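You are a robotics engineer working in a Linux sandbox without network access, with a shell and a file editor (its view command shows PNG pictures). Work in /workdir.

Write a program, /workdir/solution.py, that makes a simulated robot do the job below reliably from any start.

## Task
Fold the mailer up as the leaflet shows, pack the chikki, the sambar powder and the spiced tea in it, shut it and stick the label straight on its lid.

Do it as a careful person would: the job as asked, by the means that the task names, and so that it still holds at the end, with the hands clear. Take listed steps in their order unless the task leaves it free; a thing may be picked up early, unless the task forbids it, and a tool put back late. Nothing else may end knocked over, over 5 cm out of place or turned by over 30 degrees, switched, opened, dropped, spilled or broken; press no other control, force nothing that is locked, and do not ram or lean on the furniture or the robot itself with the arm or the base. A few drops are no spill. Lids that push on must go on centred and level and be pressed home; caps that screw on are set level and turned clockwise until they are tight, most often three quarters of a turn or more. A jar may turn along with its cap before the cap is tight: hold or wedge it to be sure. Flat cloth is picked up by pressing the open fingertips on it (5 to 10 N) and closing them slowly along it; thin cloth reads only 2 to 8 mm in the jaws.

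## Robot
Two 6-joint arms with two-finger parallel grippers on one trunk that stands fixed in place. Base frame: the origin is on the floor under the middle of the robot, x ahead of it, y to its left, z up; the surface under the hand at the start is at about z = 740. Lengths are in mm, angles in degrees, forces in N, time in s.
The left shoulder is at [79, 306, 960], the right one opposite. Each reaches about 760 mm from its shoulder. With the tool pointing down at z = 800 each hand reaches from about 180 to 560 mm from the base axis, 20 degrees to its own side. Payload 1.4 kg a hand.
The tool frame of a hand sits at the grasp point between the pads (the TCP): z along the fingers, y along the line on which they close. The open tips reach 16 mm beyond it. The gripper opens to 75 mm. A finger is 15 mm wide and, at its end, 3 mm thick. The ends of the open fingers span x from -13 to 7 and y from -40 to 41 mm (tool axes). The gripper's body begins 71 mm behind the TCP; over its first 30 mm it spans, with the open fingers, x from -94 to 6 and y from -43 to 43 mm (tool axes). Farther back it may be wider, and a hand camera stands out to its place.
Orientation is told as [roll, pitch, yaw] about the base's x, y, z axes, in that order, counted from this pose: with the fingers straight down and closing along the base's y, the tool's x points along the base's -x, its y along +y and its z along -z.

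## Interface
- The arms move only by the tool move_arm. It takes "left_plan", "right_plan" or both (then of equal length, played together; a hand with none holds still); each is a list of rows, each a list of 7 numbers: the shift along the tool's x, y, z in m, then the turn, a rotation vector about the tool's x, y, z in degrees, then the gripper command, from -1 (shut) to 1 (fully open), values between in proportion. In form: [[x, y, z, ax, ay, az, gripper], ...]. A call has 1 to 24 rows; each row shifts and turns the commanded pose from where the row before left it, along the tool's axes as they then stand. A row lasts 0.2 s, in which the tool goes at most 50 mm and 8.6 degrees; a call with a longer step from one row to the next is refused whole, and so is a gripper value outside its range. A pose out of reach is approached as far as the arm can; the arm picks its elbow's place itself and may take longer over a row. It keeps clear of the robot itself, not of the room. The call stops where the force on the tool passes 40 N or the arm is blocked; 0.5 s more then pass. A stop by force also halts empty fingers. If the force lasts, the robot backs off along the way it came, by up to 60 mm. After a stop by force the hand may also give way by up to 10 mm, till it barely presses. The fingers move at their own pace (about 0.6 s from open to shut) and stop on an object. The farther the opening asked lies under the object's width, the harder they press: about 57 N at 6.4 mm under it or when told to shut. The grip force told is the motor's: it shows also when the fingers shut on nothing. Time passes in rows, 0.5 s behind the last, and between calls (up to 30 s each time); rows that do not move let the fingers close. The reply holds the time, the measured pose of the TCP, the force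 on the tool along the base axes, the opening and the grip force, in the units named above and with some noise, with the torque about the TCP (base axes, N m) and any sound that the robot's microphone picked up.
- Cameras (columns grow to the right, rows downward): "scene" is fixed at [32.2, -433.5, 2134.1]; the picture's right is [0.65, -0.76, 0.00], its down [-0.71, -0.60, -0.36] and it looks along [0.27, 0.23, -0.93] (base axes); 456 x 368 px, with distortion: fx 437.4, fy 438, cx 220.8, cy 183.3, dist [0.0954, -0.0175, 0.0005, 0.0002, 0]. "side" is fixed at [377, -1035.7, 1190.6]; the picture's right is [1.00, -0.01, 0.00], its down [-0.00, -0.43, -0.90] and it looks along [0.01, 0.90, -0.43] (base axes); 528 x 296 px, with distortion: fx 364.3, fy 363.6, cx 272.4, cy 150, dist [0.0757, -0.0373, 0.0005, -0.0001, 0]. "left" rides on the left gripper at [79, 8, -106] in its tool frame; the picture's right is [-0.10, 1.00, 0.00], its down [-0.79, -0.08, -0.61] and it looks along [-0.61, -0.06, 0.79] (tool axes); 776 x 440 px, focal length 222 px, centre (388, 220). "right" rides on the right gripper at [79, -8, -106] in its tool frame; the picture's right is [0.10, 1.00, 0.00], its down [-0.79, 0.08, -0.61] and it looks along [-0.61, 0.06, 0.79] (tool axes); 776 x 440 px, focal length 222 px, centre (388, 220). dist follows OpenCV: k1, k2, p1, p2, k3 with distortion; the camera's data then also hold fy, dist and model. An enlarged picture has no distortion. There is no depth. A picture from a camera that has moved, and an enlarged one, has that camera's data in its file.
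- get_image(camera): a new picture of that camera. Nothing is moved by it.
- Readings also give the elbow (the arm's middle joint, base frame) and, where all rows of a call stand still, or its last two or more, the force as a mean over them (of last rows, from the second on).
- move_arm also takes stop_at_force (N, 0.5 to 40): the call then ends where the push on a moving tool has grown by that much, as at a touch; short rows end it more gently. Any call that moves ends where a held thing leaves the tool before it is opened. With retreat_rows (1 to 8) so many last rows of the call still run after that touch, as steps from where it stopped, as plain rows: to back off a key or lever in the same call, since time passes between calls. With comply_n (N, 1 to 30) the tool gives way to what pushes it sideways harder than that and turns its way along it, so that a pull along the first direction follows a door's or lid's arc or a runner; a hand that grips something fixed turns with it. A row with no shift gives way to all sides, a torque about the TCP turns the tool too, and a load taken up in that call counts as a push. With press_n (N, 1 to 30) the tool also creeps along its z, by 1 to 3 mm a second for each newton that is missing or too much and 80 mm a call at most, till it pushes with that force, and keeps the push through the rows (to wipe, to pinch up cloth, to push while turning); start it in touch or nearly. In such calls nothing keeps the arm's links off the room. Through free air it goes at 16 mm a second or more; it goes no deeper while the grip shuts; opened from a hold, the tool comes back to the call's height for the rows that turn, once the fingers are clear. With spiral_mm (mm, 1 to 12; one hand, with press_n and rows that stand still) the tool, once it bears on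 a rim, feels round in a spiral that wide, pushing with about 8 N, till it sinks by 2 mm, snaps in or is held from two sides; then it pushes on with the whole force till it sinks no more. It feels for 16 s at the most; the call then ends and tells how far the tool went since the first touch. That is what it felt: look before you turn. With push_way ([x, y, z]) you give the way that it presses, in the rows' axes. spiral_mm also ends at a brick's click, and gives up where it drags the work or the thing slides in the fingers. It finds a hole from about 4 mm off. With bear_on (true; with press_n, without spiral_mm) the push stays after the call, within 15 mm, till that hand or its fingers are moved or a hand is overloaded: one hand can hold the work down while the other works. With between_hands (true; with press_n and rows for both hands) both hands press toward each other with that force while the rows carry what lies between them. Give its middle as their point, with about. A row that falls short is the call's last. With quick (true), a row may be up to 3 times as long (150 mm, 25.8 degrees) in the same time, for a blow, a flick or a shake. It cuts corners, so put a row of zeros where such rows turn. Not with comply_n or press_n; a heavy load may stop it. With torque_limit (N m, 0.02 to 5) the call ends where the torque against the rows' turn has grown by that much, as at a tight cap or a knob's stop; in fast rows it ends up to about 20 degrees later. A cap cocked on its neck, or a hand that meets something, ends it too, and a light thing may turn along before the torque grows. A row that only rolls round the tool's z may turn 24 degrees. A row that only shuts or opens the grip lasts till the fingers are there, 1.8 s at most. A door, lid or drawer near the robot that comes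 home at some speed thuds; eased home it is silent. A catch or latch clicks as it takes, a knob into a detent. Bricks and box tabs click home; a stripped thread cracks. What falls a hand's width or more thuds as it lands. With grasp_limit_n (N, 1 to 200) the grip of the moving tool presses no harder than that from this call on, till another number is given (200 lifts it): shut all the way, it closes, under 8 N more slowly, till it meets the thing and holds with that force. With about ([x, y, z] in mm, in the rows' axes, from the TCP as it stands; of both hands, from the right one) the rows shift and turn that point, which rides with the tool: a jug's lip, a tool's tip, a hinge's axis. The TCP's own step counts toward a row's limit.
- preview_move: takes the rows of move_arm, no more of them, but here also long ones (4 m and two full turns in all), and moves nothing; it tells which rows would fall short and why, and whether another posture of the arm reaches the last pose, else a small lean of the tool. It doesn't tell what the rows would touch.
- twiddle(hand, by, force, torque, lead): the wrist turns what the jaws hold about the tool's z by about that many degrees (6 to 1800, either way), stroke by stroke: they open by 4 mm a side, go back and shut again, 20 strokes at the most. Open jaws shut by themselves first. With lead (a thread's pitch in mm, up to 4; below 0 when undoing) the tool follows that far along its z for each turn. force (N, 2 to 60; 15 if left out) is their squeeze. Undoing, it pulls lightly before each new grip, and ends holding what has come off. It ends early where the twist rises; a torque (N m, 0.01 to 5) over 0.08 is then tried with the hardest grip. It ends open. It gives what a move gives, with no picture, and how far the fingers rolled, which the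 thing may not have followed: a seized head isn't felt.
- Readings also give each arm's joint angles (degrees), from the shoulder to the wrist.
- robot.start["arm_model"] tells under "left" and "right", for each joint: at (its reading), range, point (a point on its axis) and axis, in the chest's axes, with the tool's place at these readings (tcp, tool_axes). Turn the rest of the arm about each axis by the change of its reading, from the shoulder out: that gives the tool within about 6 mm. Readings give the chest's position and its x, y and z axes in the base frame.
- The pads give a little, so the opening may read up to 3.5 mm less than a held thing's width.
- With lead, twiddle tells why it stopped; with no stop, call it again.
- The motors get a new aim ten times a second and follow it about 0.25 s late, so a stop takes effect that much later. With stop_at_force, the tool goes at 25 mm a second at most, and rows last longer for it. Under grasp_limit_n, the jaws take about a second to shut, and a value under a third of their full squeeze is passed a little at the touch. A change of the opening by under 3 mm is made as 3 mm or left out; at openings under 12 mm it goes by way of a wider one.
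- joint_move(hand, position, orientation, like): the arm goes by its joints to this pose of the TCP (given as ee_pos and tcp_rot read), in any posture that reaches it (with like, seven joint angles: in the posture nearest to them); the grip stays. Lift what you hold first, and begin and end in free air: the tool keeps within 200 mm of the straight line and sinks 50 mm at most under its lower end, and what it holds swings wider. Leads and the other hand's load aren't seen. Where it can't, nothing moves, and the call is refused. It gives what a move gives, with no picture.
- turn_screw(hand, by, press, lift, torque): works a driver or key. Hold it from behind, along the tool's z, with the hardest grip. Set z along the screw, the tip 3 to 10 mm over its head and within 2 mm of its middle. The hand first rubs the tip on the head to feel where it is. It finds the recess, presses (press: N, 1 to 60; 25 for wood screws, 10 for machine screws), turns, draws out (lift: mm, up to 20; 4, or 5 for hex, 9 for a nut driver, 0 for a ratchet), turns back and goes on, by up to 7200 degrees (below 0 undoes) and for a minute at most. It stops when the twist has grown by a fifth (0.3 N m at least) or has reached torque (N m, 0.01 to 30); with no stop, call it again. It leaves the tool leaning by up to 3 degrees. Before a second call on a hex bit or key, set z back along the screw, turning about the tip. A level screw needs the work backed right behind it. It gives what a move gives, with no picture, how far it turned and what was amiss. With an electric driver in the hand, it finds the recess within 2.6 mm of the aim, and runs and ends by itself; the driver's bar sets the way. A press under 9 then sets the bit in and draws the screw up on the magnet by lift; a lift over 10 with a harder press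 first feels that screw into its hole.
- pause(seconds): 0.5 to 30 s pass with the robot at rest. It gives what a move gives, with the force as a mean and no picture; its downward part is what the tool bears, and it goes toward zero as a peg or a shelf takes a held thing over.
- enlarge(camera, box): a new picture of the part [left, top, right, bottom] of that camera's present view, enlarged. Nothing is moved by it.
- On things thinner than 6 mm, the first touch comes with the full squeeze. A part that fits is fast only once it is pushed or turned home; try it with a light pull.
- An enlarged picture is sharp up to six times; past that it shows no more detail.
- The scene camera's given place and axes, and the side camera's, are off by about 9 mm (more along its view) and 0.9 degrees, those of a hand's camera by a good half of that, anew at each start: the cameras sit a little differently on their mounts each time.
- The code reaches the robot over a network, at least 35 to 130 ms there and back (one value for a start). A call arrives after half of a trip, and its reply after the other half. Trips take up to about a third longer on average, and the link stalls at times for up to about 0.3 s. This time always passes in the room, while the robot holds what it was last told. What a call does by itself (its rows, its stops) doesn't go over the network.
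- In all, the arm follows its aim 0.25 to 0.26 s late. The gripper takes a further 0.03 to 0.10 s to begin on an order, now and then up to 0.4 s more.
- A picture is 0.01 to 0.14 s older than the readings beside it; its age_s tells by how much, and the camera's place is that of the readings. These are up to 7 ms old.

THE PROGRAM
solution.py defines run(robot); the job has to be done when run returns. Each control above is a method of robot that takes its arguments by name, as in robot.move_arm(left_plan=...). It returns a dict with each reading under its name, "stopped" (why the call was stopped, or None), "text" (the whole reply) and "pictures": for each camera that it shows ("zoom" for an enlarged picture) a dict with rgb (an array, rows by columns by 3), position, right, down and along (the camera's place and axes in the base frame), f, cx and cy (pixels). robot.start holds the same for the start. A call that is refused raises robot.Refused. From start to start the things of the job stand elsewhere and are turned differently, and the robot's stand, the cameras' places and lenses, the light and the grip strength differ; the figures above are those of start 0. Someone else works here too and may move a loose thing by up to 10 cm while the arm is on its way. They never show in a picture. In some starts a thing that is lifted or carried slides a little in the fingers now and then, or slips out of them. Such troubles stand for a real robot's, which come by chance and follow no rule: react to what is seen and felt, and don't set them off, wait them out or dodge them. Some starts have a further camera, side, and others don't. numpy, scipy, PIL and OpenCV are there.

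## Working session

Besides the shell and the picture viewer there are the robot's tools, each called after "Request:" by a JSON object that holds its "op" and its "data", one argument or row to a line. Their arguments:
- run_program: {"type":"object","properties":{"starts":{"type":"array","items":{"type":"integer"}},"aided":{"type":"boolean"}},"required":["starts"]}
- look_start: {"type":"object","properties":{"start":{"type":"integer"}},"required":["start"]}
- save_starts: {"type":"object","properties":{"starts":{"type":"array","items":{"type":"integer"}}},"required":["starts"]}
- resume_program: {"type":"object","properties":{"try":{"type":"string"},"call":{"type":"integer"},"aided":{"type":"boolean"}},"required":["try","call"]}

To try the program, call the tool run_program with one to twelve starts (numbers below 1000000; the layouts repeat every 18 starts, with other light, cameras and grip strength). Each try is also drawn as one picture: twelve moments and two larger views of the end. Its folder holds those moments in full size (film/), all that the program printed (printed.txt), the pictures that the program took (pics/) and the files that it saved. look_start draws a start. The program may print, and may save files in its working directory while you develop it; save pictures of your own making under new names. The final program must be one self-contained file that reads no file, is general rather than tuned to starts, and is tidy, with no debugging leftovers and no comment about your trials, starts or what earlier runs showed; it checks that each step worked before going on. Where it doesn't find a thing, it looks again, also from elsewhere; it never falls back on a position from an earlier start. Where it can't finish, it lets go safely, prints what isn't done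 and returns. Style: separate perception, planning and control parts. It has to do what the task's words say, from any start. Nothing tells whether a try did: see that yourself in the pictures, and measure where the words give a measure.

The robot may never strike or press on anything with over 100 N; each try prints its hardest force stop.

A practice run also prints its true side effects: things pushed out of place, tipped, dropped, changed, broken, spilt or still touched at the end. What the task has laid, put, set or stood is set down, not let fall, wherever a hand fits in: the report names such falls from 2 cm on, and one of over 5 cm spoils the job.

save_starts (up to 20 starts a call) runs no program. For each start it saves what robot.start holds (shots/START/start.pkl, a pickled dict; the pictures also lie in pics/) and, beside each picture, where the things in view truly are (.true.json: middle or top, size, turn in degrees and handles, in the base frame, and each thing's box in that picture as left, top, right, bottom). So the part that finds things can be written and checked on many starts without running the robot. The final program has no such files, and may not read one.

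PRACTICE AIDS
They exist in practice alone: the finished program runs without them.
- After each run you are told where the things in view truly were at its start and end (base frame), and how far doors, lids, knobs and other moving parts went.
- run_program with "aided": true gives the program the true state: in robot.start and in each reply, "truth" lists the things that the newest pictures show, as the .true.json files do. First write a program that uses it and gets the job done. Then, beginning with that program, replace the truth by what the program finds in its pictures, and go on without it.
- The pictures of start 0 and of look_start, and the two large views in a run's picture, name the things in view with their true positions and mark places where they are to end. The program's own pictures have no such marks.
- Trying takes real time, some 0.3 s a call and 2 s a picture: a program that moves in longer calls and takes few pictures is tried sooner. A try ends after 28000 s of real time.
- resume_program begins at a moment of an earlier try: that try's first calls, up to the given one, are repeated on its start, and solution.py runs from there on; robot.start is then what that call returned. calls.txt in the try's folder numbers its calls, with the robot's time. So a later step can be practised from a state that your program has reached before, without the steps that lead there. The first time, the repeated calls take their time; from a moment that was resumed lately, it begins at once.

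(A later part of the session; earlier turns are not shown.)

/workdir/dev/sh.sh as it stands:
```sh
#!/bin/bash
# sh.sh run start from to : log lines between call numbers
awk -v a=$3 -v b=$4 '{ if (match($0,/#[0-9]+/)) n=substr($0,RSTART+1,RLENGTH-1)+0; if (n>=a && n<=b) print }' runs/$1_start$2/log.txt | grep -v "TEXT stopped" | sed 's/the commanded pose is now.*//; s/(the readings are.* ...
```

```bash
cd /workdir && cat parts/62_walls*.py; grep -n '^==\|^ *->' runs/096_start65/log.txt | cut -c1-230 | tail -42
```

```text
# ============================================================================
# Control: folding the walls
# ============================================================================

def rolled(angles, side):
    return angles["outer", side] > 82 and sum(angles[name] for name in strip(side)) > 255


def seated(side):
    return {**dict(zip(strip(side), (90, 85, 95))), **dict.fromkeys(ears(side), 89.5)}


def sprung(side):
    """The shape of a rolled side wall whose tabs haven't held."""
    return dict(zip(strip(side) + ears(side), (51, 44, 63, 85, 72)))


def start_panel(crew, name):
    """Bends a flat panel so far that a finger gets at it."""
    lever = crew.engage(make_room(crew, *levers(*crew.hands, crew.angles, name)))
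    hand, aim, wide, tight, force = lever.hand, lever.aim, lever.span + 8, lever.span - 14, 20
    crew.approach(hand, lambda: aim(0, wide, wide, up=30))
    for squeeze in (14, 15, 17):
        crew.go(hand, aim(0, wide, wide, up=10), gain=vec(0.7, 0.7, 0))
        crew.go(hand, aim(0, wide, wide), aim(0, wide, wide, 6, pinning=0), aim(0, wide, wide, force, pinning=0.6),
                step=4)
        crew.go(hand, *[aim(0, lever.span, tight, force, pinning=0.7, pull=3)] * 6, grasp_limit_n=squeeze)
        if abs(hand.gap - lever.span + 0.5) < 3.5 or squeeze > 16:
            break
        crew.insist(hand, aim(0, lever.span, hand.gap + 4, 6), aim(0, wide, wide, up=4), step=20)
        lever.rest, force = lever.rest + 0.7, force + 2  # the pinning finger has slid, or the other one has stuck
    require(hand.gap > lever.span - 8, "the fingers shut on nothing")
    span, tilts, hand.trim = hand.gap, np.linspace(0, lever.top, int(lever.top / 3) + 2)[1:], np.zeros(3)
    shares = np.interp(tilts, (30, 45), (1, 0.85))
    way = [aim(tilt, span, tight, force * share, pull=lever.pull * share) for tilt, share in zip(tilts, shares)]
    crew.strain(hand, aim(0, span, tight, force, pinning=0.8, pull=lever.pull), *way)
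    crew.wait(lever.hold)
    tilt, free = lever.top / 2 + 4, min(hand.gap + 10, 75)
    crew.go(hand, aim(tilt, span, tight, force, pull=lever.pull / 2), aim(tilt, span, free, 0.7 * force),
            aim(tilt, span, free, 6), step=20, may_stop=True)
    crew.insist(hand, aim(tilt, span, free, up=8), aim(0, span, free, up=60), step=20)
    expected = dict.fromkeys([name] + ["base"] * (name == "back"), 0.3 * (lever.top - 7))
    crew.scene.expect({lever.panel.parent: 0} if name[0] == "inner" else {}, 1, 5)
    unhook = (lambda: free_finger(crew, hand, aim(0, span, free, up=3))) if name == "back" else None
    crew.inspect(hand, expected, 7, crew.short_of(expected), unhook)


def base_holder(crew, hand):
    return Press(hand, crew.angles, [(-hand.sign * x, y, CARD) for x in (10, 40) for y in (-15, 15)], ["table", "base"])


def free_finger(crew, hand, down):
    """A fingertip wedged in a slit has lifted the blank: it is put down again, and held while that hand leaves."""
    up, holder = crew.here(hand), base_holder(crew, crew.other(hand))
    crew.insist(hand, down, step=15)
    hand.hold = base_holder(crew, hand)  # so that it isn't sent out of the other one's way
    crew.choose(holder, hand.balls())
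    crew.take_hold(holder, 12)
    hand.hold = None
    crew.insist(hand, up, step=10)
    crew.release(holder.hand)
    crew.scene.expect({}, 0, 8)


def fold_front(crew):
    hand, angles = crew.right, crew.angles
    holder = Press(crew.left, angles, [(x, 85, CARD) for x in (-20, -50)], ["table"] + NAMES,
                   [stance(180, lean) for lean in (-40, -30, -20)], 75)
    push = crew.engage(make_room(crew, PushOver(hand, angles)), holder)

    def at_edge(drive=0, load=0.0, out=0, up=0):
        return push.aim(angles["front"], min(push.WIDTH * sind(angles["front"]), 22), drive, load, out, up)

    def driving(angle):
        over = np.interp(angle, (50, 90), (min(push.WIDTH * sind(start), 22), 18))
        return push.aim(angle, over, np.interp(angle, (10, 30, 60, 90), (6, 4, 1, 0)))

    crew.approach(hand, lambda: at_edge(out=14, up=40))
    start = angles["front"]
    crew.go(hand, at_edge(out=12, up=10), gain=0.8)
    crew.go(hand, at_edge(out=12), at_edge(out=12).pressing(2), step=5)
    if start < 40:
        crew.go(hand, at_edge().but(push=(0, 3, -2)), at_edge(5, 0.3), step=4)
    stops = [start] + [angle for angle in (30, 50, 70, 90, 108, 122, 133, 142) if angle > start + 5] + [push.TOP] * 3
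    for a, b in zip(stops, stops[1:]):
        crew.go(hand, *map(driving, np.linspace(a, b, 5)[1:]), gain=0.6)
    crew.wait(5)
    crew.ease_off(hand, *[push.aim(90 + (push.TOP - 90) * part, 18, 0, part) for part in np.linspace(1, 0, 5)])
    crew.go(hand, push.aim(80, 18, 0, 0), push.aim(80, 18, 0, 0, up=50))
    crew.scene.expect({("front ear", side): -10 for side in SIDES}, 8)
    expected = {"front": spring_back(push.TOP)}
    crew.inspect(hand, expected, 6, crew.short_of(expected))


def fold_back(crew):
    scene, angles = crew.scene, crew.angles
    lift = make_room(crew, *[LiftBack(hand, angles) for hand in crew.hands])
    hand, bias = lift.hand, 0.0
    crew.engage(lift, Straddle(crew.other(hand), angles), 16)

    def lead(start, end, slant, load=1.0, gain=0.7):
        """Leads the wall to a shape, sees with the other hand's camera how far it falls short, and tells that."""
        nonlocal bias
        aims = [lift.aim(shape, slant, 0, load) for shape in np.linspace(start, end, 5)[1:]]
        blocked = crew.strain(hand, *aims)
        require(hand.gap > 1, "the wing has slipped out")
        if blocked:
            return 0
        back, lid = (placed(name, lift.shape(*end))[:3, 2] for name in ("back", "lid"))
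        twist = turn_of(crew.local(hand.tcp)[:3, :3] @ aims[-1].rotation.T)[0]
        felt = end[0] + np.degrees((crew.miss(hand, aims[-1]) - lid * np.radians(twist) * 48) @ back / 62.7)
        scene.expect_lid(felt + bias, end[0] + end[1] + twist, {lift.wing: end[2], "front": 93, "base": 0})
        if scene.look(crew.other(hand)):
            bias = angles["back"] - felt
        hand.trim = (hand.trim + gain * back * np.radians(end[0] - angles["back"]) * 62.7).clip(-18, 18)
        return end[0] - angles["back"]

    scene.expect({name: angles[name] for name in ("back", "lid")}, 5)
    crew.approach(hand, lambda: lift.ready(55).moved(EZ * 10))
    crew.go(hand, lift.ready(44), gain=0.8)
    crew.go(hand, lift.ready(), gain=0.8)
    now, slant = (angles["back"], angles["lid"], lift.FOLD), lift.variant[0]
    for index, shapes in enumerate(lift.lifts):
        if index:
            crew.wait(2)
            hand.trim *= 0.3
            lead(now, (spring_back(now[0]) + 2, now[1] / 2, lift.FOLD), slant, 0.2, 0)
            now, hand.trim = (angles["back"] - 2, angles["lid"], lift.FOLD), np.zeros(3)
            slants = np.r_[slant, np.linspace(slant, lift.variant[index], 5), lift.variant[index]]
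            crew.go(hand, *[lift.aim(now, each, 14, 0) for each in slants])
        slant = lift.variant[index]
        crew.grip(hand, lift.aim(now, slant, 0, 0), rows=3)
        for shape in shapes:
            short, now = lead(now, shape, slant), shape
    if short > 3:
        lead(now, now, slant)
    crew.wait(5)
    way = np.linspace((*now, 1), (*lift.END, 0), 8)[1:]
    crew.ease_off(hand, *[lift.aim(each[:3], slant, 0, each[3]) for each in way])
    crew.insist(hand, *[lift.aim(lift.END, slant, 34, 0)] * 3, lift.aim(lift.END, slant, 34, 0, 50))
    scene.expect({lift.wing: 10, "front": crew.before["front"]}, 6)
    crew.inspect(hand, {"back": lift.END[0] - 4, "lid": lift.END[1]})


def fold_ear(crew, hand, name):
    side, angles = -hand.sign, crew.angles
    holder = Press(crew.other(hand), angles, [(-side * 140, y, CARD) for y in (-40, 0, 40)], ["table"] + strip(-side))
    fold = crew.engage(make_room(crew, EarFold(hand, angles, name)), holder)
    top = fold.variant[2]

    def bent(angle, gap=0, out=0):
        return fold.aim(gap, out, fold.shape(angle))

    crew.approach(hand, lambda: fold.ready(26, 50), [{name: angles[name] + off} for off in (-26, -13, 13)])
    crew.go(hand, fold.ready(26, 35), gain=0.8)
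    crew.go(hand, fold.ready(26), gain=0.5, step=20)
    crew.grip(hand, fold.ready(0), rows=3)
    crew.go(hand, *map(bent, np.linspace(fold.start(), top, 22)[1:]), turn=7)
    require(hand.gap > 1, "the ear has slipped out")
    axis = placed(fold.wall, fold.shape(0))[:3, :3] @ PANELS[name].axis
    lag = turn_of(bent(top).rotation @ crew.local(hand.tcp)[:3, :3].T) @ axis
    if np.linalg.norm(crew.miss(hand, bent(top))) < 8:
        crew.go(hand, *[bent(top + lag.clip(0, 6))] * 3)
    crew.wait(4)
    rest = spring_back(top) + 2
    crew.go(hand, *map(bent, np.linspace(top, rest, 9)[1:]), turn=7)
    crew.insist(hand, *[bent(rest, 22)] * 3, bent(rest, 22, 50))
    crew.inspect(hand, {name: rest}, 5)


def side_holder(crew, hand, rolling):
    """How the other hand holds the mailer while this one works on its side wall."""
    other, side, angles = crew.other(hand), -hand.sign, crew.angles
    if rolled(angles, -side):
        return WallGrip(other, angles), 12
    if rolling:
        return EarGrip(other, angles, ("back ear", -side)), 8
    return base_holder(crew, other), 17


def scoop_up(crew, scoop):
    """Gets a finger under a side strip that lies almost flat, and lifts its end."""
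    hand = scoop.hand
    crew.approach(hand, lambda: scoop.under(255, 40))
    low = np.clip(30 * sind(crew.angles["inner", scoop.side]) - 1.5, 2.5, 6)  # half way between table and card
    crew.go(hand, scoop.under(245, 12), gain=0.8)
    crew.go(hand, scoop.under(240, low), gain=0.6)
    deepest, held = scoop.under(218, low), scoop.aim(scoop.shape(*scoop.WAY[0]))
    crew.go(hand, deepest.but(push=-EX * scoop.side), step=6)
    crew.go(hand, *[deepest.toward(held, part) for part in (0.25, 0.5, 0.75)])
    crew.grip(hand, held, rows=3)


def pinch_up(crew, scoop):
    """Takes a side strip whose end stands off the table already."""
    hand = scoop.hand
    crew.approach(hand, lambda: scoop.aim(scoop.now(), 34, 50))
    crew.go(hand, scoop.aim(scoop.now(), 34, 32), gain=0.8)
    crew.go(hand, scoop.aim(scoop.now(), 34), gain=0.5)
    crew.grip(hand, scoop.aim(scoop.now()), rows=3)


def raise_side(crew, hand):
    scoop = Scoop(hand, crew.angles)
    roll = Roll(hand, {**crew.angles, **scoop.shape(*scoop.END)})
    move_for(crew, [[scoop], [roll], [side_holder(crew, hand, True)[0]]], 0.45)
    crew.engage(scoop, *side_holder(crew, hand, False))

    def way(a, b):
        return [scoop.aim(scoop.shape(*each)) for each in np.linspace(a, b, 5)[1:]]

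    (pinch_up if scoop.aim(scoop.now()).place[2] > 28 else scoop_up)(crew, scoop)
    for a, b in zip(scoop.WAY, scoop.WAY[1:]):
        crew.go(hand, *way(a, b), gain=0.5, step=20)
    require(hand.gap > 1, "the wall has slipped out")
    crew.wait(3)
    crew.go(hand, *way(scoop.WAY[-1], scoop.END), step=20)
    rest = scoop.shape(*scoop.END)
    crew.insist(hand, *[scoop.aim(rest, 25)] * 3, scoop.aim(rest, 25, 45))
    crew.inspect(hand, rest, 7)


def roll_side(crew, hand):
    roll, (holder, force) = Roll(hand, crew.angles), side_holder(crew, hand, True)
    move_for(crew, [[roll], [holder]], 0.45)
    crew.engage(roll, holder, force)
    crew.approach(hand, lambda: roll.ready(25))
    crew.keep_upright(crew.other(hand))
    crew.go(hand, roll.ready(12), gain=0.8)
    clicks, way = crew.motion.clicks, roll.way()
    crew.doubts[roll.side] = sprung(roll.side)
    for each in way[:-1]:
        gain = 0.5 if each[0] < 110 else vec(0, 0, 0.5 * (each[0] < 140))
        stop = crew.insist(hand, roll.aim(*each), gain=gain, step=10)
        require(not stop, stop)
    shut = roll.aim(*way[-1]).on_point((0, 0, 16)).but(gap=0).pressing(0)
    for up in (4, 9):
        crew.insist(hand, *[shut.moved(EZ * up)] * 4)
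        if hand.gap < 11:
            break
        crew.insist(hand, *[shut.moved(EZ * 9).but(gap=hand.gap + 6)] * 2)  # the tabs have jammed on the base
    require(5 < hand.gap < 11, "the wall isn't between the fingers")
    draw_tabs_in(crew, hand, shut.moved(crew.miss(hand, shut) * (0, 1, 1) - hand.trim * (0, 1, 1)), 7, clicks)
    for squeeze in (None, 9, 12):
        if squeeze:
            crew.attempt("tucking a side wall in", lambda: tuck_side(crew, hand, squeeze, clicks))
        if rolled(crew.angles, roll.side) or crew.motion.clicks > clicks:
            crew.attempt("pressing a side wall home", lambda: seat_side(crew, hand))
        if crew.motion.clicks >= clicks + 2 or not rolled(crew.angles, roll.side):
            break
    if crew.motion.clicks > clicks:
        del crew.doubts[roll.side]
        crew.scene.lock(seated(roll.side))


def draw_tabs_in(crew, hand, shut, squeeze, clicks):
    """The fingers hold the rolled wall lightly and slide down on it, which takes its inner side along."""
    crew.insist(hand, *[shut.pressing(2)] * 6, grasp_limit_n=squeeze)
    if hand.squeeze > squeeze + 9:  # too hard a grip holds the tabs beside their slots
        crew.insist(hand, *[shut.but(gap=hand.gap + 4)] * 2)
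        crew.insist(hand, *[shut.pressing(2)] * 7, grasp_limit_n=squeeze + 1)
    height = crew.miss(hand, shut)[2]
    for force in (8, 13, 17, 21, 25):
        if crew.motion.clicks < clicks + 2 and crew.miss(hand, shut)[2] > height - 6:
            crew.insist(hand, *[shut.pressing(force)] * 2)
    crew.wait(2)
    crew.withdraw(hand, 80)
    crew.inspect(hand, seated(-hand.sign), 4)


def tuck_side(crew, hand, squeeze, clicks):
    """Takes a rolled wall whose tabs stand beside their slots between the fingers again."""
    grip = WallGrip(hand, crew.angles)
    crew.choose(grip, crew.other(hand).balls())
    crew.approach(hand, lambda: grip.aim(32, 50))
    crew.go(hand, grip.aim(32, 32), gain=0.8)
    crew.go(hand, grip.aim(24, -14), gain=0.5, step=20)
    draw_tabs_in(crew, hand, grip.aim(0, -14), squeeze, clicks)


def seat_side(crew, hand):
    """Presses a rolled wall down, so that its tabs click home."""
    side = -hand.sign
    press = Press(hand, crew.angles, [(side * (WALL_X - 1), -10, WALL_TOP)], walls(side))
    crew.choose(press, crew.other(hand).balls())
    crew.take_hold(press, 22)
    crew.release(hand)
    crew.inspect(hand, seated(side), 4)
242:   -> E(336 129 -76) T(352 133 -75 t0) front=81/84 back=60/59 lid=-29/-27 flap=-6/-6 fe+=81/78 w+=9/9 i+=13/15 i-=15/14
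257:   -> E(335 128 -75) T(353 133 -75 t0) front=85/84 back=58/57 lid=-29/-27 flap=-6/-6 fe+=79/78 be+=73/70 w+=9/9 i+=14/15 i-=14/14
258:== #232 t480 cpu92 fold_ear L fe-
274:   -> E(334 128 -75) T(352 134 -75 t0) front=82/84 back=57/57 lid=-29/-27 flap=-6/-6 fe+=79/78 be+=71/70 w+=9/9 i+=14/15 fe-=86/84 i-=14/14
275:== #247 t517 cpu97 fold_ear L be-
287:   -> E(333 129 -75) T(348 134 -74 t0) front=85/84 back=53/52 lid=-30/-29 flap=-5/-6 fe+=78/78 be+=69/70 w+=9/9 i+=14/15 fe-=85/84 be-=86/83 i-=14/14
288:== #258 t541 cpu100 raise_side R
290:== #258 t541 cpu100 pick_up chikki 
300:   -> sambar T(303 474 751 y44 t0) chikki T(455 -329 809 y-60 t0) spiced T(389 -428 751 y158 t0)
301:== #265 t557 cpu103 set_down
306:   -> sambar T(303 474 751 y44 t0) chikki T(334 -515 749 y-39 t0) spiced T(389 -428 751 y158 t0)
309:== #271 t566 cpu104 drag Straddle 
320:   -> E(371 31 -88) T(389 38 -88 t0) front=82/84 back=54/55 lid=-29/-28 flap=-5/-6 fe+=79/78 be+=69/70 w+=9/9 i+=14/15 fe-=84/84 be-=85/83 i-=14/14
338:   -> E(369 31 -88) T(388 37 -88 t0) front=84/80 back=55/55 lid=-29/-28 flap=-6/-6 fe+=81/81 be+=71/70 w+=8/9 o+=45/45 i+=14/16 fe-=84/84 be-=85/83 i-=14/14
339:== #298 t619 cpu110 roll_side R
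360:== #317 t647 cpu112 draw_tabs_in R   
368:   -> E(370 32 -88) T(388 37 -88 t1) front=83/80 back=88/87 lid=-29/-28 flap=-5/-6 fe+=86/81 be+=72/90 w+=9/9 o+=50/51 t+=47/36 i+=60/69 fe-=83/84 be-=85/86 i-=15/15
369:   -> E(370 32 -88) T(388 37 -88 t1) front=83/80 back=88/87 lid=-29/-28 flap=-5/-6 fe+=86/81 be+=72/90 w+=9/9 o+=50/51 t+=47/36 i+=60/69 fe-=83/84 be-=85/86 i-=15/15
370:== #325 t661 cpu112 roll_side R
383:== #337 t678 cpu113 draw_tabs_in R   
391:   -> E(366 34 -90) T(384 41 -90 t0) front=84/82 back=89/88 lid=-29/-28 flap=-5/-6 fe+=91/81 be+=72/90 w+=9/9 o+=50/51 t+=48/36 i+=63/71 fe-=82/83 be-=86/88 i-=16/15
392:   -> E(366 34 -90) T(384 41 -90 t0) front=84/82 back=89/88 lid=-29/-28 flap=-5/-6 fe+=91/81 be+=72/90 w+=9/9 o+=50/51 t+=48/36 i+=63/71 fe-=82/83 be-=86/88 i-=16/15
393:== #345 t691 cpu114 roll_side R
408:== #359 t710 cpu116 draw_tabs_in R   
415:   -> E(363 36 -93) T(380 44 -93 t0) front=84/82 back=88/87 lid=-29/-28 flap=-6/-6 fe+=94/81 be+=72/90 w+=8/9 o+=50/51 t+=47/36 i+=63/72 fe-=81/83 be-=87/91 i-=16/15
416:   -> E(363 36 -93) T(380 44 -93 t0) front=84/82 back=88/87 lid=-29/-28 flap=-6/-6 fe+=94/81 be+=72/90 w+=8/9 o+=50/51 t+=47/36 i+=63/72 fe-=81/83 be-=87/91 i-=16/15
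417:== #366 t723 cpu117 roll_side R
429:== #377 t738 cpu118 draw_tabs_in R   
440:   -> E(360 39 -95) T(378 47 -95 t0) front=84/82 back=88/87 lid=-29/-28 flap=-6/-6 fe+=95/81 be+=72/90 w+=8/9 o+=50/51 t+=47/36 i+=63/72 fe-=80/83 be-=89/93 i-=16/15
441:   -> E(360 39 -95) T(378 47 -95 t0) front=84/82 back=88/87 lid=-29/-28 flap=-6/-6 fe+=95/81 be+=72/90 w+=8/9 o+=50/51 t+=47/36 i+=63/72 fe-=80/83 be-=89/93 i-=16/15
442:== #388 t756 cpu118 roll_side R
454:== #399 t771 cpu119 draw_tabs_in R   
461:   -> E(358 41 -96) T(376 49 -96 t0) front=85/82 back=89/88 lid=-30/-28 flap=-6/-6 fe+=89/81 be+=72/90 w+=8/9 o+=51/51 t+=47/36 i+=63/73 fe-=80/83 be-=91/94 i-=16/15
462:   -> E(358 41 -96) T(376 49 -96 t0) front=85/82 back=89/88 lid=-30/-28 flap=-6/-6 fe+=89/81 be+=72/90 w+=8/9 o+=51/51 t+=47/36 i+=63/73 fe-=80/83 be-=91/94 i-=16/15
463:== #406 t783 cpu120 roll_side R
475:== #417 t798 cpu121 draw_tabs_in R   
482:   -> E(356 43 -98) T(374 51 -98 t0) front=85/82 back=89/88 lid=-30/-28 flap=-5/-6 fe+=88/81 be+=72/90 w+=8/9 o+=51/51 t+=48/36 i+=63/73 fe-=79/83 be-=93/96 i-=17/15
483:   -> E(356 43 -98) T(374 51 -98 t0) front=85/82 back=89/88 lid=-30/-28 flap=-5/-6 fe+=88/81 be+=72/90 w+=8/9 o+=51/51 t+=48/36 i+=63/73 fe-=79/83 be-=93/96 i-=17/15
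484:== #424 t811 cpu121 roll_side R
498:== #437 t826 cpu122 draw_tabs_in R   
505:   -> E(353 46 -99) T(372 54 -100 t0) front=85/82 back=88/87 lid=-30/-28 flap=-5/-6 fe+=89/81 be+=72/90 w+=8/9 o+=51/51 t+=48/36 i+=63/73 fe-=79/83 be-=95/98 i-=18/15
506:   -> E(353 46 -99) T(372 54 -100 t0) front=85/82 back=88/87 lid=-30/-28 flap=-5/-6 fe+=89/81 be+=72/90 w+=8/9 o+=51/51 t+=48/36 i+=63/73 fe-=79/83 be-=95/98 i-=18/15
```

```bash
cd /workdir && W=200 dev/sh.sh 096 65 298 346; ls runs/096_start65/ | head -30; ls runs/096_start65/ | grep -c jpg
```

```text
 #298 look R True q0.76/270 d [-0.2 0.6 -0.3] E(369 31 -88) T(388 37 -88 t0) 
 -> E(369 31 -88) T(388 37 -88 t0) front=84/80 back=55/55 lid=-29/-28 flap=-6/-6 fe+=81/81 be+=71/70 w+=8/9 o+=45/45 i+=14/16 fe-=84/84 be-=85/83 i-=14/14
== #298 t619 cpu110 roll_side R
 choose Roll R 1.16 20 
 #299 go L [-33. -13.7 40.3] e [-0.9 -0.6 -0.1] trim [2.3 -1. 2.4] F [1.7 -0.2 -2.4] g0.0 
 choose EarGrip L 1.10 (30,-1) 
 #301 look L True q0.71/315 d [-0.7 -0. -0.4] E(370 31 -88) T(388 37 -88 t0) 
 #302 go L [-100.1 47.9 84.4] e [-1.4 -1. -3.3] trim [1.1 0.8 2.6] F [1.4 3.5 0.6] g23.0/0 
 #303 go L [-98.7 45.2 54.6] e [-2. -1. -0.2] trim [2.1 1.3 2.7] F [-0.2 0.5 1.1] g23.0/0 
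 #304 go L [-98.7 45.2 54.6] e [-0.3 0.7 1.4] trim [2.1 1.3 2.7] F [-1.4 -2.1 0.3] g2.0/58 be-=85
 #304 grip 2.0
 #305 go L [-98.7 18.9 38.9] e [-0.4 -1.9 0.8] trim [2.1 1.3 2.7] F [1.2 1.6 8.9] g2.0/58 back=87
 #307 look R True q0.68/299 d [2. -3.3 0.2] E(371 32 -87) T(389 37 -87 t0) 
 #308 go R [191.6 -8. 73.] e [-0.5 -0.9 -2.5] trim [0.4 0.7 2.] F [-0.3 -1.5 1.] g59.9 o+=36
 #309 go R [105.5 -8. 111.2] e [-0.3 -1. -0.6] trim [0.5 1.3 2.3] F [1.3 -1.6 -0.4] g59.8 i+=20 t+=3 o+=78 fe+=87 be+=88
 #310 go R [75.7 -8. 103.6] e [1. 0.4 -0.2] trim [0. 1. 2.4] F [2.2 0.2 -0.6] g59.8 i+=28 t+=7 o+=90 fe+=90 be+=90
 #311 go R [55.1 -8. 87.3] e [4.5 -1.3 -1.4] trim [-2.3 1.7 3.1] F [2.7 -2.1 2.6] g59.8 i+=43 t+=27
 #312 go R [50.8 -8. 70.9] e [-2.3 0. 1.1] trim [-1.1 1.7 2.5] F [3. -2.2 2.4] g59.8 t+=47 fe+=92
 #313 go R [52.3 -8. 54.2] e [0.4 -0.3 -2.1] trim [-1.1 1.7 3.6] F [2.7 -4.4 1.4] g48.6 i+=50 t+=65 fe+=94
 #314 go R [58.1 -8. 39.1] e [0.8 -1.9 -1.3] trim [-1.1 1.7 4.3] F [1.2 0.1 2.] g42.4 i+=72 o+=88 fe+=89
 #315 go R [68.4 -8. 27.3] e [-0.9 -1.7 3.8] trim [-1.1 1.7 4.3] F [-1.4 1.3 2.9] g32.8 i+=85
 #316 go R [78. -8. 21.5] e [-1.3 -0.1 7.1] trim [-1.1 1.7 4.3] F [-1.9 1.9 2.8] g22.7/2 i+=99 o+=89
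 #317 go R [94.8 -8. 22.6] e [-0.9 1.1 5.] trim [-1.1 1.7 4.3] F [-0.5 0.8 0.7] g8.4/47 i+=115
== #317 t647 cpu112 draw_tabs_in R 
 #318 go R [94.8 -8.6 23.3] e [-1.5 1.1 4.] trim [-1.1 1.7 4.3] F [0.1 0.4 1.7] g9.0/9 
 #319 go R [94.8 -8.6 23.3] e [-1.9 -0.1 2.7] trim [-1.1 1.7 4.3] F [-0.3 0.7 6.2] g9.0/9 
 #320 go R [94.8 -8.6 23.3] e [-2.6 -1.1 1.8] trim [-1.1 1.7 4.3] F [-1.1 -0. 9.5] g9.0/9 
 #321 go R [94.8 -8.6 23.3] e [-1.8 -1.1 -0.5] trim [-1.1 1.7 4.3] F [-1.1 1.3 12.4] g9.1/9 
 #322 go R [94.8 -8.6 23.3] e [-1.5 -7.7 -14.] trim [-1.1 1.7 4.3] F [-2.9 2.1 7.6] g9.4/5 
 #324 go R [94.8 -35.9 103.5] e [-1.3 1.3 4.9] trim [-1.1 1.7 4.3] F [0.3 1. -1.2] g31.4 i+=69 t+=36 o+=51 fe+=81
 #325 look R True q0.72/290 d [1. 1.6 -0.2] E(370 32 -88) T(388 37 -88 t1) fe+=86/81 be+=72/90 o+=50/51 t+=47/36 i+=60/69
 -> E(370 32 -88) T(388 37 -88 t1) front=83/80 back=88/87 lid=-29/-28 flap=-5/-6 fe+=86/81 be+=72/90 w+=9/9 o+=50/51 t+=47/36 i+=60/69 fe-=83/84 be-=85/86 i-=15/15
 -> E(370 32 -88) T(388 37 -88 t1) front=83/80 back=88/87 lid=-29/-28 flap=-5/-6 fe+=86/81 be+=72/90 w+=9/9 o+=50/51 t+=47/36 i+=60/69 fe-=83/84 be-=85/86 i-=15/15
== #325 t661 cpu112 roll_side R
 choose Roll R 1.17 20 
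 #327 look R True q0.69/257 d [1.8 2.3 -1.6] E(369 33 -88) T(388 37 -88 t0) fe+=86/81 be+=76/85 o+=50/50 t+=46/36 i+=60/69
 #328 go R [100.5 -8. 87.9] e [-0.4 -2.4 -1.8] trim [0.3 1.9 1.4] F [0.8 0.1 0.9] g63.3 be+=85
 #329 go R [84.9 -8. 80.1] e [1.7 0.1 0.2] trim [-0.6 1.8 1.3] F [-0.4 -0.5 2.] g54.5 o+=56
 #330 go R [71.9 -8. 76.7] e [0.8 1.3 0.2] trim [-1. 1.2 1.2] F [-0.3 4.5 -1.8] g54.5 o+=66 fe+=84 be+=87
 #331 go R [59.7 -8. 71.3] e [2.2 0.5 -1.3] trim [-2.1 0.9 1.9] F [1.4 -1.7 0.6] g54.5 i+=72 o+=74 fe+=86
 #332 go R [48.5 -8. 63.8] e [1.9 -1.3 -0.4] trim [-3. 1.6 2.1] F [1.9 -1.2 -0.5] g57.5 i+=74 t+=38 o+=79
 #333 go R [52.3 -8. 54.2] e [2.6 -1.9 -2.6] trim [-3. 1.6 3.4] F [-1.2 2.9 2.3] g49.3 i+=82 o+=83 fe+=90 be+=89
 #334 go R [58.1 -8. 39.1] e [0.9 -4. -4.5] trim [-3. 1.6 5.7] F [3.3 -3.2 2.2] g42.3 i+=94 t+=44 o+=87
 #335 go R [68.4 -8. 27.3] e [-0.2 -3.3 1.5] trim [-3. 1.6 5.7] F [2. -1.2 2.2] g32.3 i+=100 t+=52 o+=88
 #336 go R [78. -8. 21.5] e [0.9 -2.5 2.4] trim [-3. 1.6 5.7] F [-0.8 0. 2.] g20.9 i+=109 t+=57 be-=87
 #337 go R [94.8 -8. 22.6] e [-0.7 0. 2.3] trim [-3. 1.6 5.7] F [-1.3 0.9 -0.7] g8.3/47 i+=120 t+=59 o+=90
== #337 t678 cpu113 draw_tabs_in R 
 #338 go R [94.8 -9.6 19.3] e [-1.8 0.6 4.1] trim [-3. 1.6 5.7] F [-1.2 2.2 3.9] g9.0/10 
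 #339 go R [94.8 -9.6 19.3] e [-2.6 -1.1 2.7] trim [-3. 1.6 5.7] F [-0.5 0.5 8.5] g9.0/10 
 #340 go R [94.8 -9.6 19.3] e [-2.6 -1.8 0.9] trim [-3. 1.6 5.7] F [-0.1 0.8 11.3] g9.0/10 i+=119 t+=61
 #341 go R [94.8 -9.6 19.3] e [-2.8 -2.7 -1.] trim [-3. 1.6 5.7] F [-2.3 2.3 11.9] g9.2/11 
 #342 go R [94.8 -9.6 19.3] e [-2.2 -4.4 -7.1] trim [-3. 1.6 5.7] F [-0.1 2.1 13.] g9.0/9 
 #344 go R [94.7 -37. 99.4] e [-3.9 1.7 5.8] trim [-3. 1.6 5.7] F [0.3 -1. -2.3] g30.9 i+=71 t+=36 o+=51 be-=88 fe+=81
 #345 look R True q0.69/265 d [3.9 6.6 -0.] E(366 34 -90) T(384 41 -90 t0) fe+=91/81 be+=72/90 o+=50/51 t+=48/36 i+=63/71
 -> E(366 34 -90) T(384 41 -90 t0) front=84/82 back=89/88 lid=-29/-28 flap=-5/-6 fe+=91/81 be+=72/90 w+=9/9 o+=50/51 t+=48/36 i+=63/71 fe-=82/83 be-=86/88 i-=16/15
 -> E(366 34 -90) T(384 41 -90 t0) front=84/82 back=89/88 lid=-29/-28 flap=-5/-6 fe+=91/81 be+=72/90 w+=9/9 o+=50/51 t+=48/36 i+=63/71 fe-=82/83 be-=86/88 i-=16/15
== #345 t691 cpu114 roll_side R
 choose Roll R 1.18 20 
calls.txt
ck_113.pkl
ck_125.pkl
ck_178.pkl
ck_190.pkl
ck_206.pkl
ck_22.pkl
ck_232.pkl
ck_247.pkl
ck_258.pkl
ck_271.pkl
ck_298.pkl
ck_325.pkl
ck_33.pkl
ck_345.pkl
ck_366.pkl
ck_388.pkl
ck_406.pkl
ck_424.pkl
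ck_45.pkl
ck_49.pkl
ck_70.pkl
ck_80.pkl
ck_90.pkl
ck_ground.pkl
data.pkl
film
film.png
log.txt
look_0004_l.jpg
80
```

```bash
cd /workdir && W=200 dev/sh.sh 096 65 95 135; for s in 54 55 57 59 60 61 62 63 65 66 69 70; do echo -n "$s: "; grep -A45 '== #.* fold_front' runs/096_start$s/log.txt | grep -m3 -e '->' | sed 's/.*\(front=[0-9\/-]*\).*/\1/' | tr '\n' ' '; echo -n " n_front=$(grep -c '== #.* fold_front' runs/096_start$s/log.txt) "; grep -B1 -m1 '== #.* roll_side' runs/096_start$s/log.txt | head -1 | sed 's/.*\(front=[0-9\/-]*\).*\(fe+=[0-9\/-]*\).*\(fe-=[0-9\/-]*\).*/ preroll \1 \2 \3/' | tr '\n' ' ';  echo " rolls=$(grep -c '== #.* roll_side' runs/096_start$s/log.txt)"; done
```

```text
 #95 look R True q0.86/162 d [-0.8 1.2 0.6] E(362 55 -88) T(382 59 -88 t0) 
 #96 go R [7. -129.6 11.] e [2.8 -1.7 -3.3] trim [-2.2 1.4 2.6] F [-0.1 -0.3 1.2] g74.6 
 #97 go R [7. -129.7 1.] e [-1.1 0.1 0.9] trim [-2.2 1.4 2.6] F [-0.9 -0.5 3.5] g74.6 
 #98 go R [7. -117.7 1.] e [1.5 6.6 1.4] trim [-2.2 1.4 2.6] F [4.5 -6.1 1.2] g74.9 
 #99 go R [7. -111.2 18.4] e [1.2 5.9 -0.] trim [-3. -2.2 2.6] F [0.4 -2.8 -0.1] g74.9 front=29
 #100 go R [7. -97.7 35.3] e [1.8 -1.7 -1.6] trim [-4. -1.1 3.6] F [-0.9 -2. -1.9] g71.1 front=34 back=4
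 #101 go R [5.8 -78.8 44.4] e [5.2 -11.1 -2.9] trim [-7.1 5.5 5.3] F [4.4 -7.5 -0.5] g52.5 front=45
 #102 go R [15. -60.3 46.3] e [-5.6 12.3 4.8] trim [-3.8 -1.8 2.4] F [0.7 -5.9 -0.9] g34.2 front=91 back=2
 #103 go R [15. -46.6 44.5] e [-4.1 8.1 2.6] trim [-1.3 -6.7 0.9] F [-2.1 -5.7 1.1] g25.8 front=103
 #104 go R [15. -36.6 40.3] e [-4.7 7.6 2.6] trim [1.5 -11.2 -0.7] F [0.7 -4.6 1.4] g25.8 front=117
 #105 go R [15. -29.7 35.3] e [-5. 6.5 3.2] trim [4.5 -15.1 -2.6] F [-0.6 -2.4 3.6] g25.6 front=127
 #106 go R [15. -24.9 30.3] e [4.7 0.9 -2.7] trim [1.6 -15.7 -1.] F [-0.4 -4.1 7.5] g25.8 front=135
 #107 go R [15. -21.7 25.9] e [5.1 -1.3 -1.2] trim [-1.4 -14.9 -0.3] F [0.5 -6.2 10.] g25.8 front=139 fe-=-8 fe+=-8
 #108 go R [15. -21.7 25.9] e [4.4 -1.1 -1.9] trim [-4. -14.2 0.8] F [1.5 -4.6 11.] g25.8 fe-=-12 fe+=-12
 #109 go R [15. -21.7 25.9] e [4.2 -0.8 -2.2] trim [-6.6 -13.7 2.1] F [1.9 -5. 11.4] g25.8 front=141 fe-=-14 fe+=-14
 #111 go R [15. -60.3 46.3] e [2. 1.2 -0.8] trim [0. 0. 0.] F [-1. 0.1 -0.1] g34.6 front=84 fe-=-1 fe+=-1
 #112 go R [4.6 -67.8 95.4] e [2.8 1.3 -0.2] trim [0. 0. 0.] F [1.3 -1.6 -1.2] g43.5 
 #113 look R True q0.78/149 d [-3.5 -4. 0.3] E(365 54 -87) T(386 57 -86 t0) front=84/84 fe+=-10/-1 fe-=-13/-1
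 -> E(365 54 -87) T(386 57 -86 t0) front=84/84 fe+=-10/-1 i+=13/14 fe-=-13/-1 i-=12/14
== #113 t219 cpu43 start_panel back
 choose Lever L 1.25 (-1,112,0) 
 #114 go L [-75.4 84. 38.6] e [-0.5 0.5 1.6] trim [-1.2 -0.8 0.3] F [1.3 4.2 -1.1] g75.0 
 park R
 #117 look L True q0.79/242 d [-1.8 -0.8 0.1] E(366 52 -87) T(386 57 -86 t0) fe+=-10/-1
 #118 go L [-112. 60. 13.] e [-0.5 -0.7 -1.4] trim [0.4 0.5 0.] F [-0. 1.4 1.5] g65.0 
 #119 go L [-112. 73.2 2.4] e [0.5 -1. -5.3] trim [0.4 0.5 0.] F [-1.9 -1.2 17.8] g65.0 t-=0
 #120 go L [-112. 68.7 2.6] e [2.4 -1.7 -4.9] trim [0.4 0.5 0.] F [0.4 5.3 17.1] g58.2 
 #121 go L [-112. 60. 3.] e [2.7 -9.7 -7.] trim [0. 0. 0.] F [1.3 2.1 21.] g55.9 back=43 be-=8
 #123 go L [-112. 60. 3.] e [-0.2 2.3 0.7] trim [0. 0. 0.] F [-2.4 -2.4 5.9] g65.0 back=18 be-=0
 #124 go L [-112. 60. 63.] e [0.2 -0. 0.4] trim [0. 0. 0.] F [-2.8 -7. 0.7] g65.2 
 #125 look L True q0.71/272 d [2.4 0.2 0.2] E(367 54 -86) T(389 57 -86 t18) base=18/0 back=17/18 fe+=-10/-1
 -> E(367 54 -86) T(389 57 -86 t18) base=18/0 front=82/84 back=17/18 fe+=-10/-1 i+=13/14 i-=14/14
== #125 t247 cpu45 fold_back
 place (335 155 -90)
== #125 t247 cpu47 drag Straddle 
 choose Straddle R 0.78 22 
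 park L
 park L
 #129 look R True q0.91/227 d [-0.1 0.3 -0.2] E(367 53 -86) T(389 57 -86 t18) 
 #130 go R [1.2 -45. 43.] e [1.9 -1.8 -1.] trim [0. 0. 0.] F [2.7 -1.3 0.5] g74.5 
 #131 go R [-15. -52. 3.] e [4.2 -2.3 -0.4] trim [0. 0. 0.] F [4.2 -2.8 3.7] g74.5 
 #132 go R [-15. -59. 3.] e [1.1 5. 0.6] trim [0. 0. 0.] F [-0.8 2.9 1.5] g2.0/58 front=88 i-=14
 #133 go R [-122.8 -82.8 3.] e [7.2 3.6 0.8] trim [-5.7 -2.9 0.] F [9.2 -4.7 4.9] g2.0/58 back=15
 #134 go R [-122.8 -82.8 3.] e [2.4 1.6 1.1] trim [-7.7 -4.2 0.] F [5. -2.2 1.1] g2.0/58 
 #135 go R [35.9 -58.1 128.5] e [-7.3 -6.1 -2.8] trim [-7.7 -4.2 0.] F [-6.8 3.2 -0.1] g23.9 front=80
54: front=92/92 front=90/92  n_front=1  preroll front=88/86 fe+=87/85 fe-=86/84  rolls=2
55: front=86/86 front=84/86  n_front=1  preroll front=87/84 fe+=87/85 fe-=86/85  rolls=2
57: front=86/87 front=85/87  n_front=1  preroll front=88/84 fe+=87/85 fe-=86/84  rolls=2
59: front=13/13 front=93/94  n_front=1  preroll front=91/88 fe+=86/85 fe-=87/85  rolls=2
60: front=87/87 front=84/87  n_front=1  preroll front=88/85 fe+=87/85 fe-=86/85  rolls=2
61: front=95/92 front=91/92  n_front=1  preroll front=89/86 fe+=87/85 fe-=86/84  rolls=2
62: front=90/89 front=87/89  n_front=1  preroll front=88/85 fe+=86/85 fe-=86/84  rolls=2
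63: front=87/88 front=86/88  n_front=1  preroll front=91/88 fe+=87/85 fe-=85/84  rolls=2
65: front=84/84 front=82/84  n_front=1  preroll front=84/80 fe+=81/81 fe-=84/84  rolls=7
66: front=88/87 front=86/87  n_front=1  preroll front=90/87 fe+=87/85 fe-=85/83  rolls=2
69: front=86/86 front=84/86  n_front=1  preroll front=87/84 fe+=87/85 fe-=85/84  rolls=2
70: front=93/88 front=87/88  n_front=1  preroll front=89/87 fe+=86/85 fe-=84/84  rolls=2
```

```bash
cd /workdir && cat dev/log.py | head -150
```

```text
# ---------------------------------------------------------------- development logging
import pickle, time, traceback
np.set_printoptions(precision=1,suppress=True,linewidth=200)
LOGF=open('log.txt','w'); DATA=[]; TANG={}; TRUE={}; CREW=[None]; RB=[None]; FAKE=False; STOP_AFTER=None
def P(*a): print(*a,file=LOGF,flush=True)
_print=print
def print(*a,**k):
    if k: return _print(*a,**k)
    _print('!!! #%d'%RB[0].n,*a,file=LOGF,flush=True); NT[0]+=1
    if NT[0]>MAXT: raise Halt()
GUARD=False; NT=[0]; MAXT=9; MAXCLOCK=1600
class Halt(BaseException): pass
TNAMES={'mailer front wall':'front','mailer back wall':'back','mailer lid':'lid','mailer tuck flap':'flap'}
for s_,w_ in ((1,'right'),(-1,'left')):
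    TNAMES.update({f'mailer {w_} front ear':('front ear',s_),f'mailer {w_} back ear':('back ear',s_),f'mailer {w_} outer wall':('outer',s_),f'mailer {w_} wall top':('top',s_),f'mailer {w_} inner wall':('inner',s_),f'mailer {w_} lid wing':('wing',s_),f'mailer {w_} wing':('wing',s_)})
def short(k): return k if isinstance(k,str) else ''.join(str(w)[0] for w in k[0].split())+('+-'[k[1]<0] if k[0]!='thing' else str(k[1]))
def xyz(F): return '(%.0f %.0f %.0f)'%(F[0,3],F[1,3],heading(F[:,0]))
class Count:
    def __init__(s,robot): s.r,s.n,s.start,s.Refused,s.clock=robot,0,robot.start,robot.Refused,0; s.upd(robot.start)
    def upd(s,r):
        s.clock=r.get('clock',s.clock)
        for t in r.get('truth',[]):
            TRUE[t['name']]=t
            if t['name'] in TNAMES and 'now' in t: TANG[TNAMES[t['name']]]=t['now']
    def __getattr__(s,k):
        def f(**a):
            if s.clock>MAXCLOCK: raise Halt()
            s.n+=1; r=getattr(s.r,k)(**a); s.upd(r)
            if r.get('stopped'): P('#%d'%s.n,'STOP',k,[x for x in a if 'plan' in x],r['stopped'][:150])
            for l in r.get('text','').split('\n'):
                if 'heard' in l or 'now the measured' in l: P('#%d'%s.n,'TEXT',l[:150])
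            return r
        return f
def shape(names=None):
    c=CREW[0]; t=TRUE.get('mailer'); o='E'+xyz(c.frame)+(' T(%.0f %.0f %.0f t%s)'%(*t['centre'][:2],t['yaw'],t['tilt']) if t else '')
    return o+' '+' '.join('%s=%d/%d'%(short(k),round(v),round(TANG.get(k,0))) for k,v in c.angles.items() if (k in names if names is not None else abs(v)>2.5 or abs(TANG.get(k,0))>2.5) or abs(v-TANG.get(k,v))>7)
def thing(n):
    t=TRUE.get(n); return '%s T(%.0f %.0f %.0f y%.0f t%s)'%(n[:6],*t['centre'],t['yaw'],t.get('tilt')) if t else ''
def brief(v):
    if isinstance(v,tuple): return '('+','.join(map(brief,v))+')'
    if isinstance(v,np.ndarray) and v.shape==(3,3): return 't%d>%d,c%d'%(round(np.degrees(np.arccos(np.clip(-v[2,2],-1,1)))),round(heading(-v[:,2])),round(heading(v[:,0])))
    if isinstance(v,np.ndarray) and v.shape==(4,4): return xyz(v)
    return str(v)
def limits(m,F,blocks,other):
    o=[]
    for a,ch in m.stages():
        q,mar=m.hand.errors.reading_for(a.into(F).tcp); d=Room(F,{**m.angles,**ch},blocks,other,m.touched).eases(arm_balls(m.hand.errors,q,a.gap),m.working); lim=Linkage.LIMITS
        j=np.minimum(q-lim[:,0],lim[:,1]-q); d['J%d'%(j.argmin()+1) if j.min()<=mar+0.01 else 'reach']=(mar-3)/11; n=min(d,key=d.get); o.append('%.1f%s'%(d[n],short(n)))
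    return ' '.join(o)
def wrap_(owner,name,after=None,before=None):
    f=getattr(owner,name) if owner else globals()[name]
    def g(*a,**k):
        if before: before(*a,**k)
        r=f(*a,**k)
        if after: after(r,*a,**k)
        return r
    setattr(owner,name,g) if owner else globals().__setitem__(name,g)
def arg(x): return x.name[0].upper() if isinstance(x,Hand) else short(x) if isinstance(x,(str,tuple)) and len(x) and isinstance(x[0],str) else type(x).__name__ if isinstance(x,Manoeuvre) else ''
for n_ in 'survey calibrate seek_carton pick_up set_down shove drag start_panel fold_front fold_back fold_ear raise_side roll_side tuck_side draw_tabs_in free_finger seek_feeder seat_side fold_on_lid roll_wing shut_lid take_label lay_label smooth_label stick_label'.split():
    wrap_(None,n_,before=lambda c,*a,n=n_,**k:P('== #%d t%.0f cpu%.0f'%(RB[0].n,RB[0].clock,time.process_time()),n,*[arg(x) for x in a]),
          after=lambda r,c,*a,n=n_,**k:P('   ->',*([thing('label')] if 'label' in n else [thing(x) for x in CARTONS] if n in('pick_up','set_down','seek_carton') else [shape()])))
wrap_(None,'survey',after=lambda r,c:P('   things',*['%s%s %s'%(n[:6],xyz(b.frame),thing(n)) for n,b in c.scene.cartons.items()],'feeder',xyz(c.scene.feeder),thing('label feeder'),'edge',xyz(c.scene.ground.edge),'leaflet',c.scene.leaflet and xyz(c.scene.leaflet.frame)))
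wrap_(None,'choose_place',after=lambda r,st,*a:remoteness(r,a[0])>1 and P('   place',xyz(r),*['%s%s %.2f'%(type(m).__name__[:6],m.hand.name[0].upper(),e) for x in st for e,m in [best_of(x,r,a[3])] if e<0.6]))
wrap_(None,'plan_shove',after=lambda r,h,F,*a:P('   plan_shove',r and (xyz(F@r[0].move),[(n.spot[:2],brief(n.variant)) for n in r])))
wrap_(None,'best_of',after=lambda r,ms,F,bl:isinstance(r[1],Carry) and P('   carry',r[1].hand.name[0].upper(),'%.2f'%r[0],brief(r[1].variant),limits(r[1],F,bl,None)))
wrap_(None,'plan_stick',after=lambda r,h,F,a,s,bl,t:P('   plan_stick',r.hand.name,r.variant,limits(r,F,bl,None)))
wrap_(None,'route',after=lambda r,*a,**k:r[1]<12 and P('   route room %.0f'%r[1],len(r[0])))
wrap_(Crew,'choose',after=lambda r,c,m,o=None:P('   choose',type(m).__name__,m.hand.name[0].upper(),'%.2f'%r,brief(m.variant),limits(m,c.frame,c.scene.blocks(),o) if r<0.6 else ''))
wrap_(Crew,'recover',after=lambda r,c:P('   recovered',shape()))
wrap_(Crew,'park',before=lambda c,h,*a:P('   park',h.name[0].upper()))
wrap_(Crew,'__init__',after=lambda r,c,*a:CREW.__setitem__(0,c))
wrap_(Crew,'grip',after=lambda r,c,h,*a,**k:P('   #%d grip %.1f'%(RB[0].n,h.gap)))
def went(r,c,h,*aims,**k):
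    e=c.miss(h,aims[-1]); F=np.array(c.motion.reply[h.name+'_wrist_force'])@c.frame[:3,:3]
    P('     #%d go %s'%(RB[0].n,h.name[0].upper()),aims[-1].place,'e',e,'trim',h.trim,'F',F,'g%.1f'%h.gap+('/%.0f'%c.motion.reply[h.name+'_grip_force'] if h.gap<25 and h.aim.gap<h.gap else ''),' '.join('%s=%d'%(short(k),round(v)) for k,v in TANG.items() if abs(v-LAST.get(k,0))>1.5)); LAST.update({k:v for k,v in TANG.items() if abs(v-LAST.get(k,0))>1.5})
LAST={}
wrap_(Crew,'go',after=went)
def before_fit(s,shot,guesses=()):
    DATA.append(dict(n=RB[0].n,cam=shot.hand.name,values=s.belief.values.copy(),cov=np.float32(s.belief.covariance),postures=[h.errors.posture for h in s.hands],q=[h.q for h in s.hands],gaps=[h.gap for h in s.hands],palettes={h.name:v for h,v in s.palettes.items()},guesses=list(guesses),ang=dict(TANG),truth=dict(TRUE)))
    s.was=apply(inverse(s.frame)@shot.hand.tcp,(0,0,16))
def after_fit(r,s,shot,guesses=()):
    sk=Fit(s.belief,shot.view,shot.hand.errors,shot.camera).sketch(); m_=sk.matches(); s.quality,s.points=m_.sum()/(len(m_)+5),len(m_)
    P('    #%d look %s %s q%.2f/%d'%(RB[0].n,shot.hand.name[0].upper(),r,s.quality,s.points),'d',apply(inverse(s.frame)@shot.hand.tcp,(0,0,16))-s.was,shape(guesses[0] if guesses else ()))
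    im=np.clip(shot.view.rgb,0,255).astype(np.uint8).copy()
    for p,q in zip(sk.pixels,sk.matches()): cv2.circle(im,(int(p[0]*4),int(p[1]*4)),4,(0,255,0) if q>.4 else (255,0,0),-1,shift=2)
    cv2.putText(im,'%d %s %.2f'%(RB[0].n,shot.hand.name,s.quality),(5,430),0,0.6,(255,255,0),2); cv2.imwrite('look_%04d_%s.jpg'%(RB[0].n,shot.hand.name[0]),im[...,::-1])
wrap_(Scene,'fit',after=after_fit,before=before_fit)
wrap_(Scene,'find_carton',after=lambda r,s,sg,n,*a,**k:P('    find',r,n,xyz(s.cartons[n].frame) if n in s.cartons else 'BOX'*bool(r),thing(n)))
wrap_(Scene,'sharpen_carton',after=lambda r,s,n:P('    sharpen',r,xyz(s.cartons[n].frame),thing(n)))
wrap_(Scene,'find_label',after=lambda r,s,*a:P('    label %.2f'%r[1],xyz(r[0]),thing('label')))
class Pk(pickle.Pickler):
    def persistent_id(s,o):
        if isinstance(o,type) and globals().get(o.__name__) is o and o.__module__==Crew.__module__: return 'C'+o.__name__
        if o is RB[0]: return 'robot'
        if isinstance(o,Shot) or (isinstance(o,dict) and 'left_ee_pos' in o): return 'none'
        if isinstance(o,tuple) and len(o)==3 and isinstance(o[0],list) and isinstance(o[1],np.ndarray) and isinstance(o[2],list): return 'none'
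        if isinstance(o,Ground) and not s.whole: return 'ground'
def dump(o,f,whole=False):
    with open(f,'wb') as h: p=Pk(h); p.whole=whole; p.dump(o)
def load(f,ground=None):
    u=type('U',(pickle.Unpickler,),{'persistent_load':lambda s,i:{'robot':RB[0],'none':None,'ground':ground}[i] if i[0]!='C' else globals()[i[1:]]})
    return u(open(f,'rb')).load()
def restore(run,n):
    c=load('/workdir/runs/%s/ck_%d.pkl'%(run,n),load('/workdir/runs/%s/ck_ground.pkl'%run)); b=c.scene.belief
    for eye,part in b.part.items(): eye.values=b.values[part[0]:part[-1]+1]
    if not hasattr(c,'doubts'): c.doubts=c.scene.doubts={}
    if not hasattr(c,"stick"): c.stick=None
    if not hasattr(c,"tried"): c.tried=[]
    if not hasattr(b,"give"): b.give=np.array([0.2 if name == "base" or name[0] == "top" else 1 for name in NAMES])
    CREW[0]=c; RB[0].n=n; c.motion.reply=RB[0].start; return c
def checkpoint(c,*a,**k):
    import os
    if GUARD and TRUE and max(abs(c.angles[k]-TANG.get(k,c.angles[k])) for k in ('front','back','lid',('outer',1),('outer',-1)))>28: P('GUARD',shape()); raise Halt()
    if c.scene.surveyed:
        if not os.path.exists('ck_ground.pkl'): dump(c.scene.ground,'ck_ground.pkl',True)
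        dump(c,'ck_%d.pkl'%RB[0].n)
for n_ in 'move_carton shove drag start_panel fold_front fold_back fold_ear raise_side roll_side seat_side raise_lid fold_wing fold_flap roll_wing shut_lid stick_label'.split(): wrap_(None,n_,before=checkpoint)
_run=run; RESUME=None; TWEAK=lambda robot:None
def run(robot):
    RB[0]=Count(robot); TWEAK(robot); pickle.dump({k:v for k,v in robot.start.items()},open('start.pkl','wb'))
    if STOP_AFTER:
        for k in list(STEPS)[STOP_AFTER:]: del STEPS[k]
    try:
        if RESUME: RESUME[2](restore(*RESUME[:2]))
        else: _run(RB[0])
    except Halt: P('HALT')
    except Exception: P('CRASH',traceback.format_exc()[-1200:])
    P('END #%d t%.0f cpu%.0f'%(RB[0].n,RB[0].clock,time.process_time()),shape(),thing('label'),*[thing(x) for x in CARTONS])
    pickle.dump(DATA,open('data.pkl','wb'))
```

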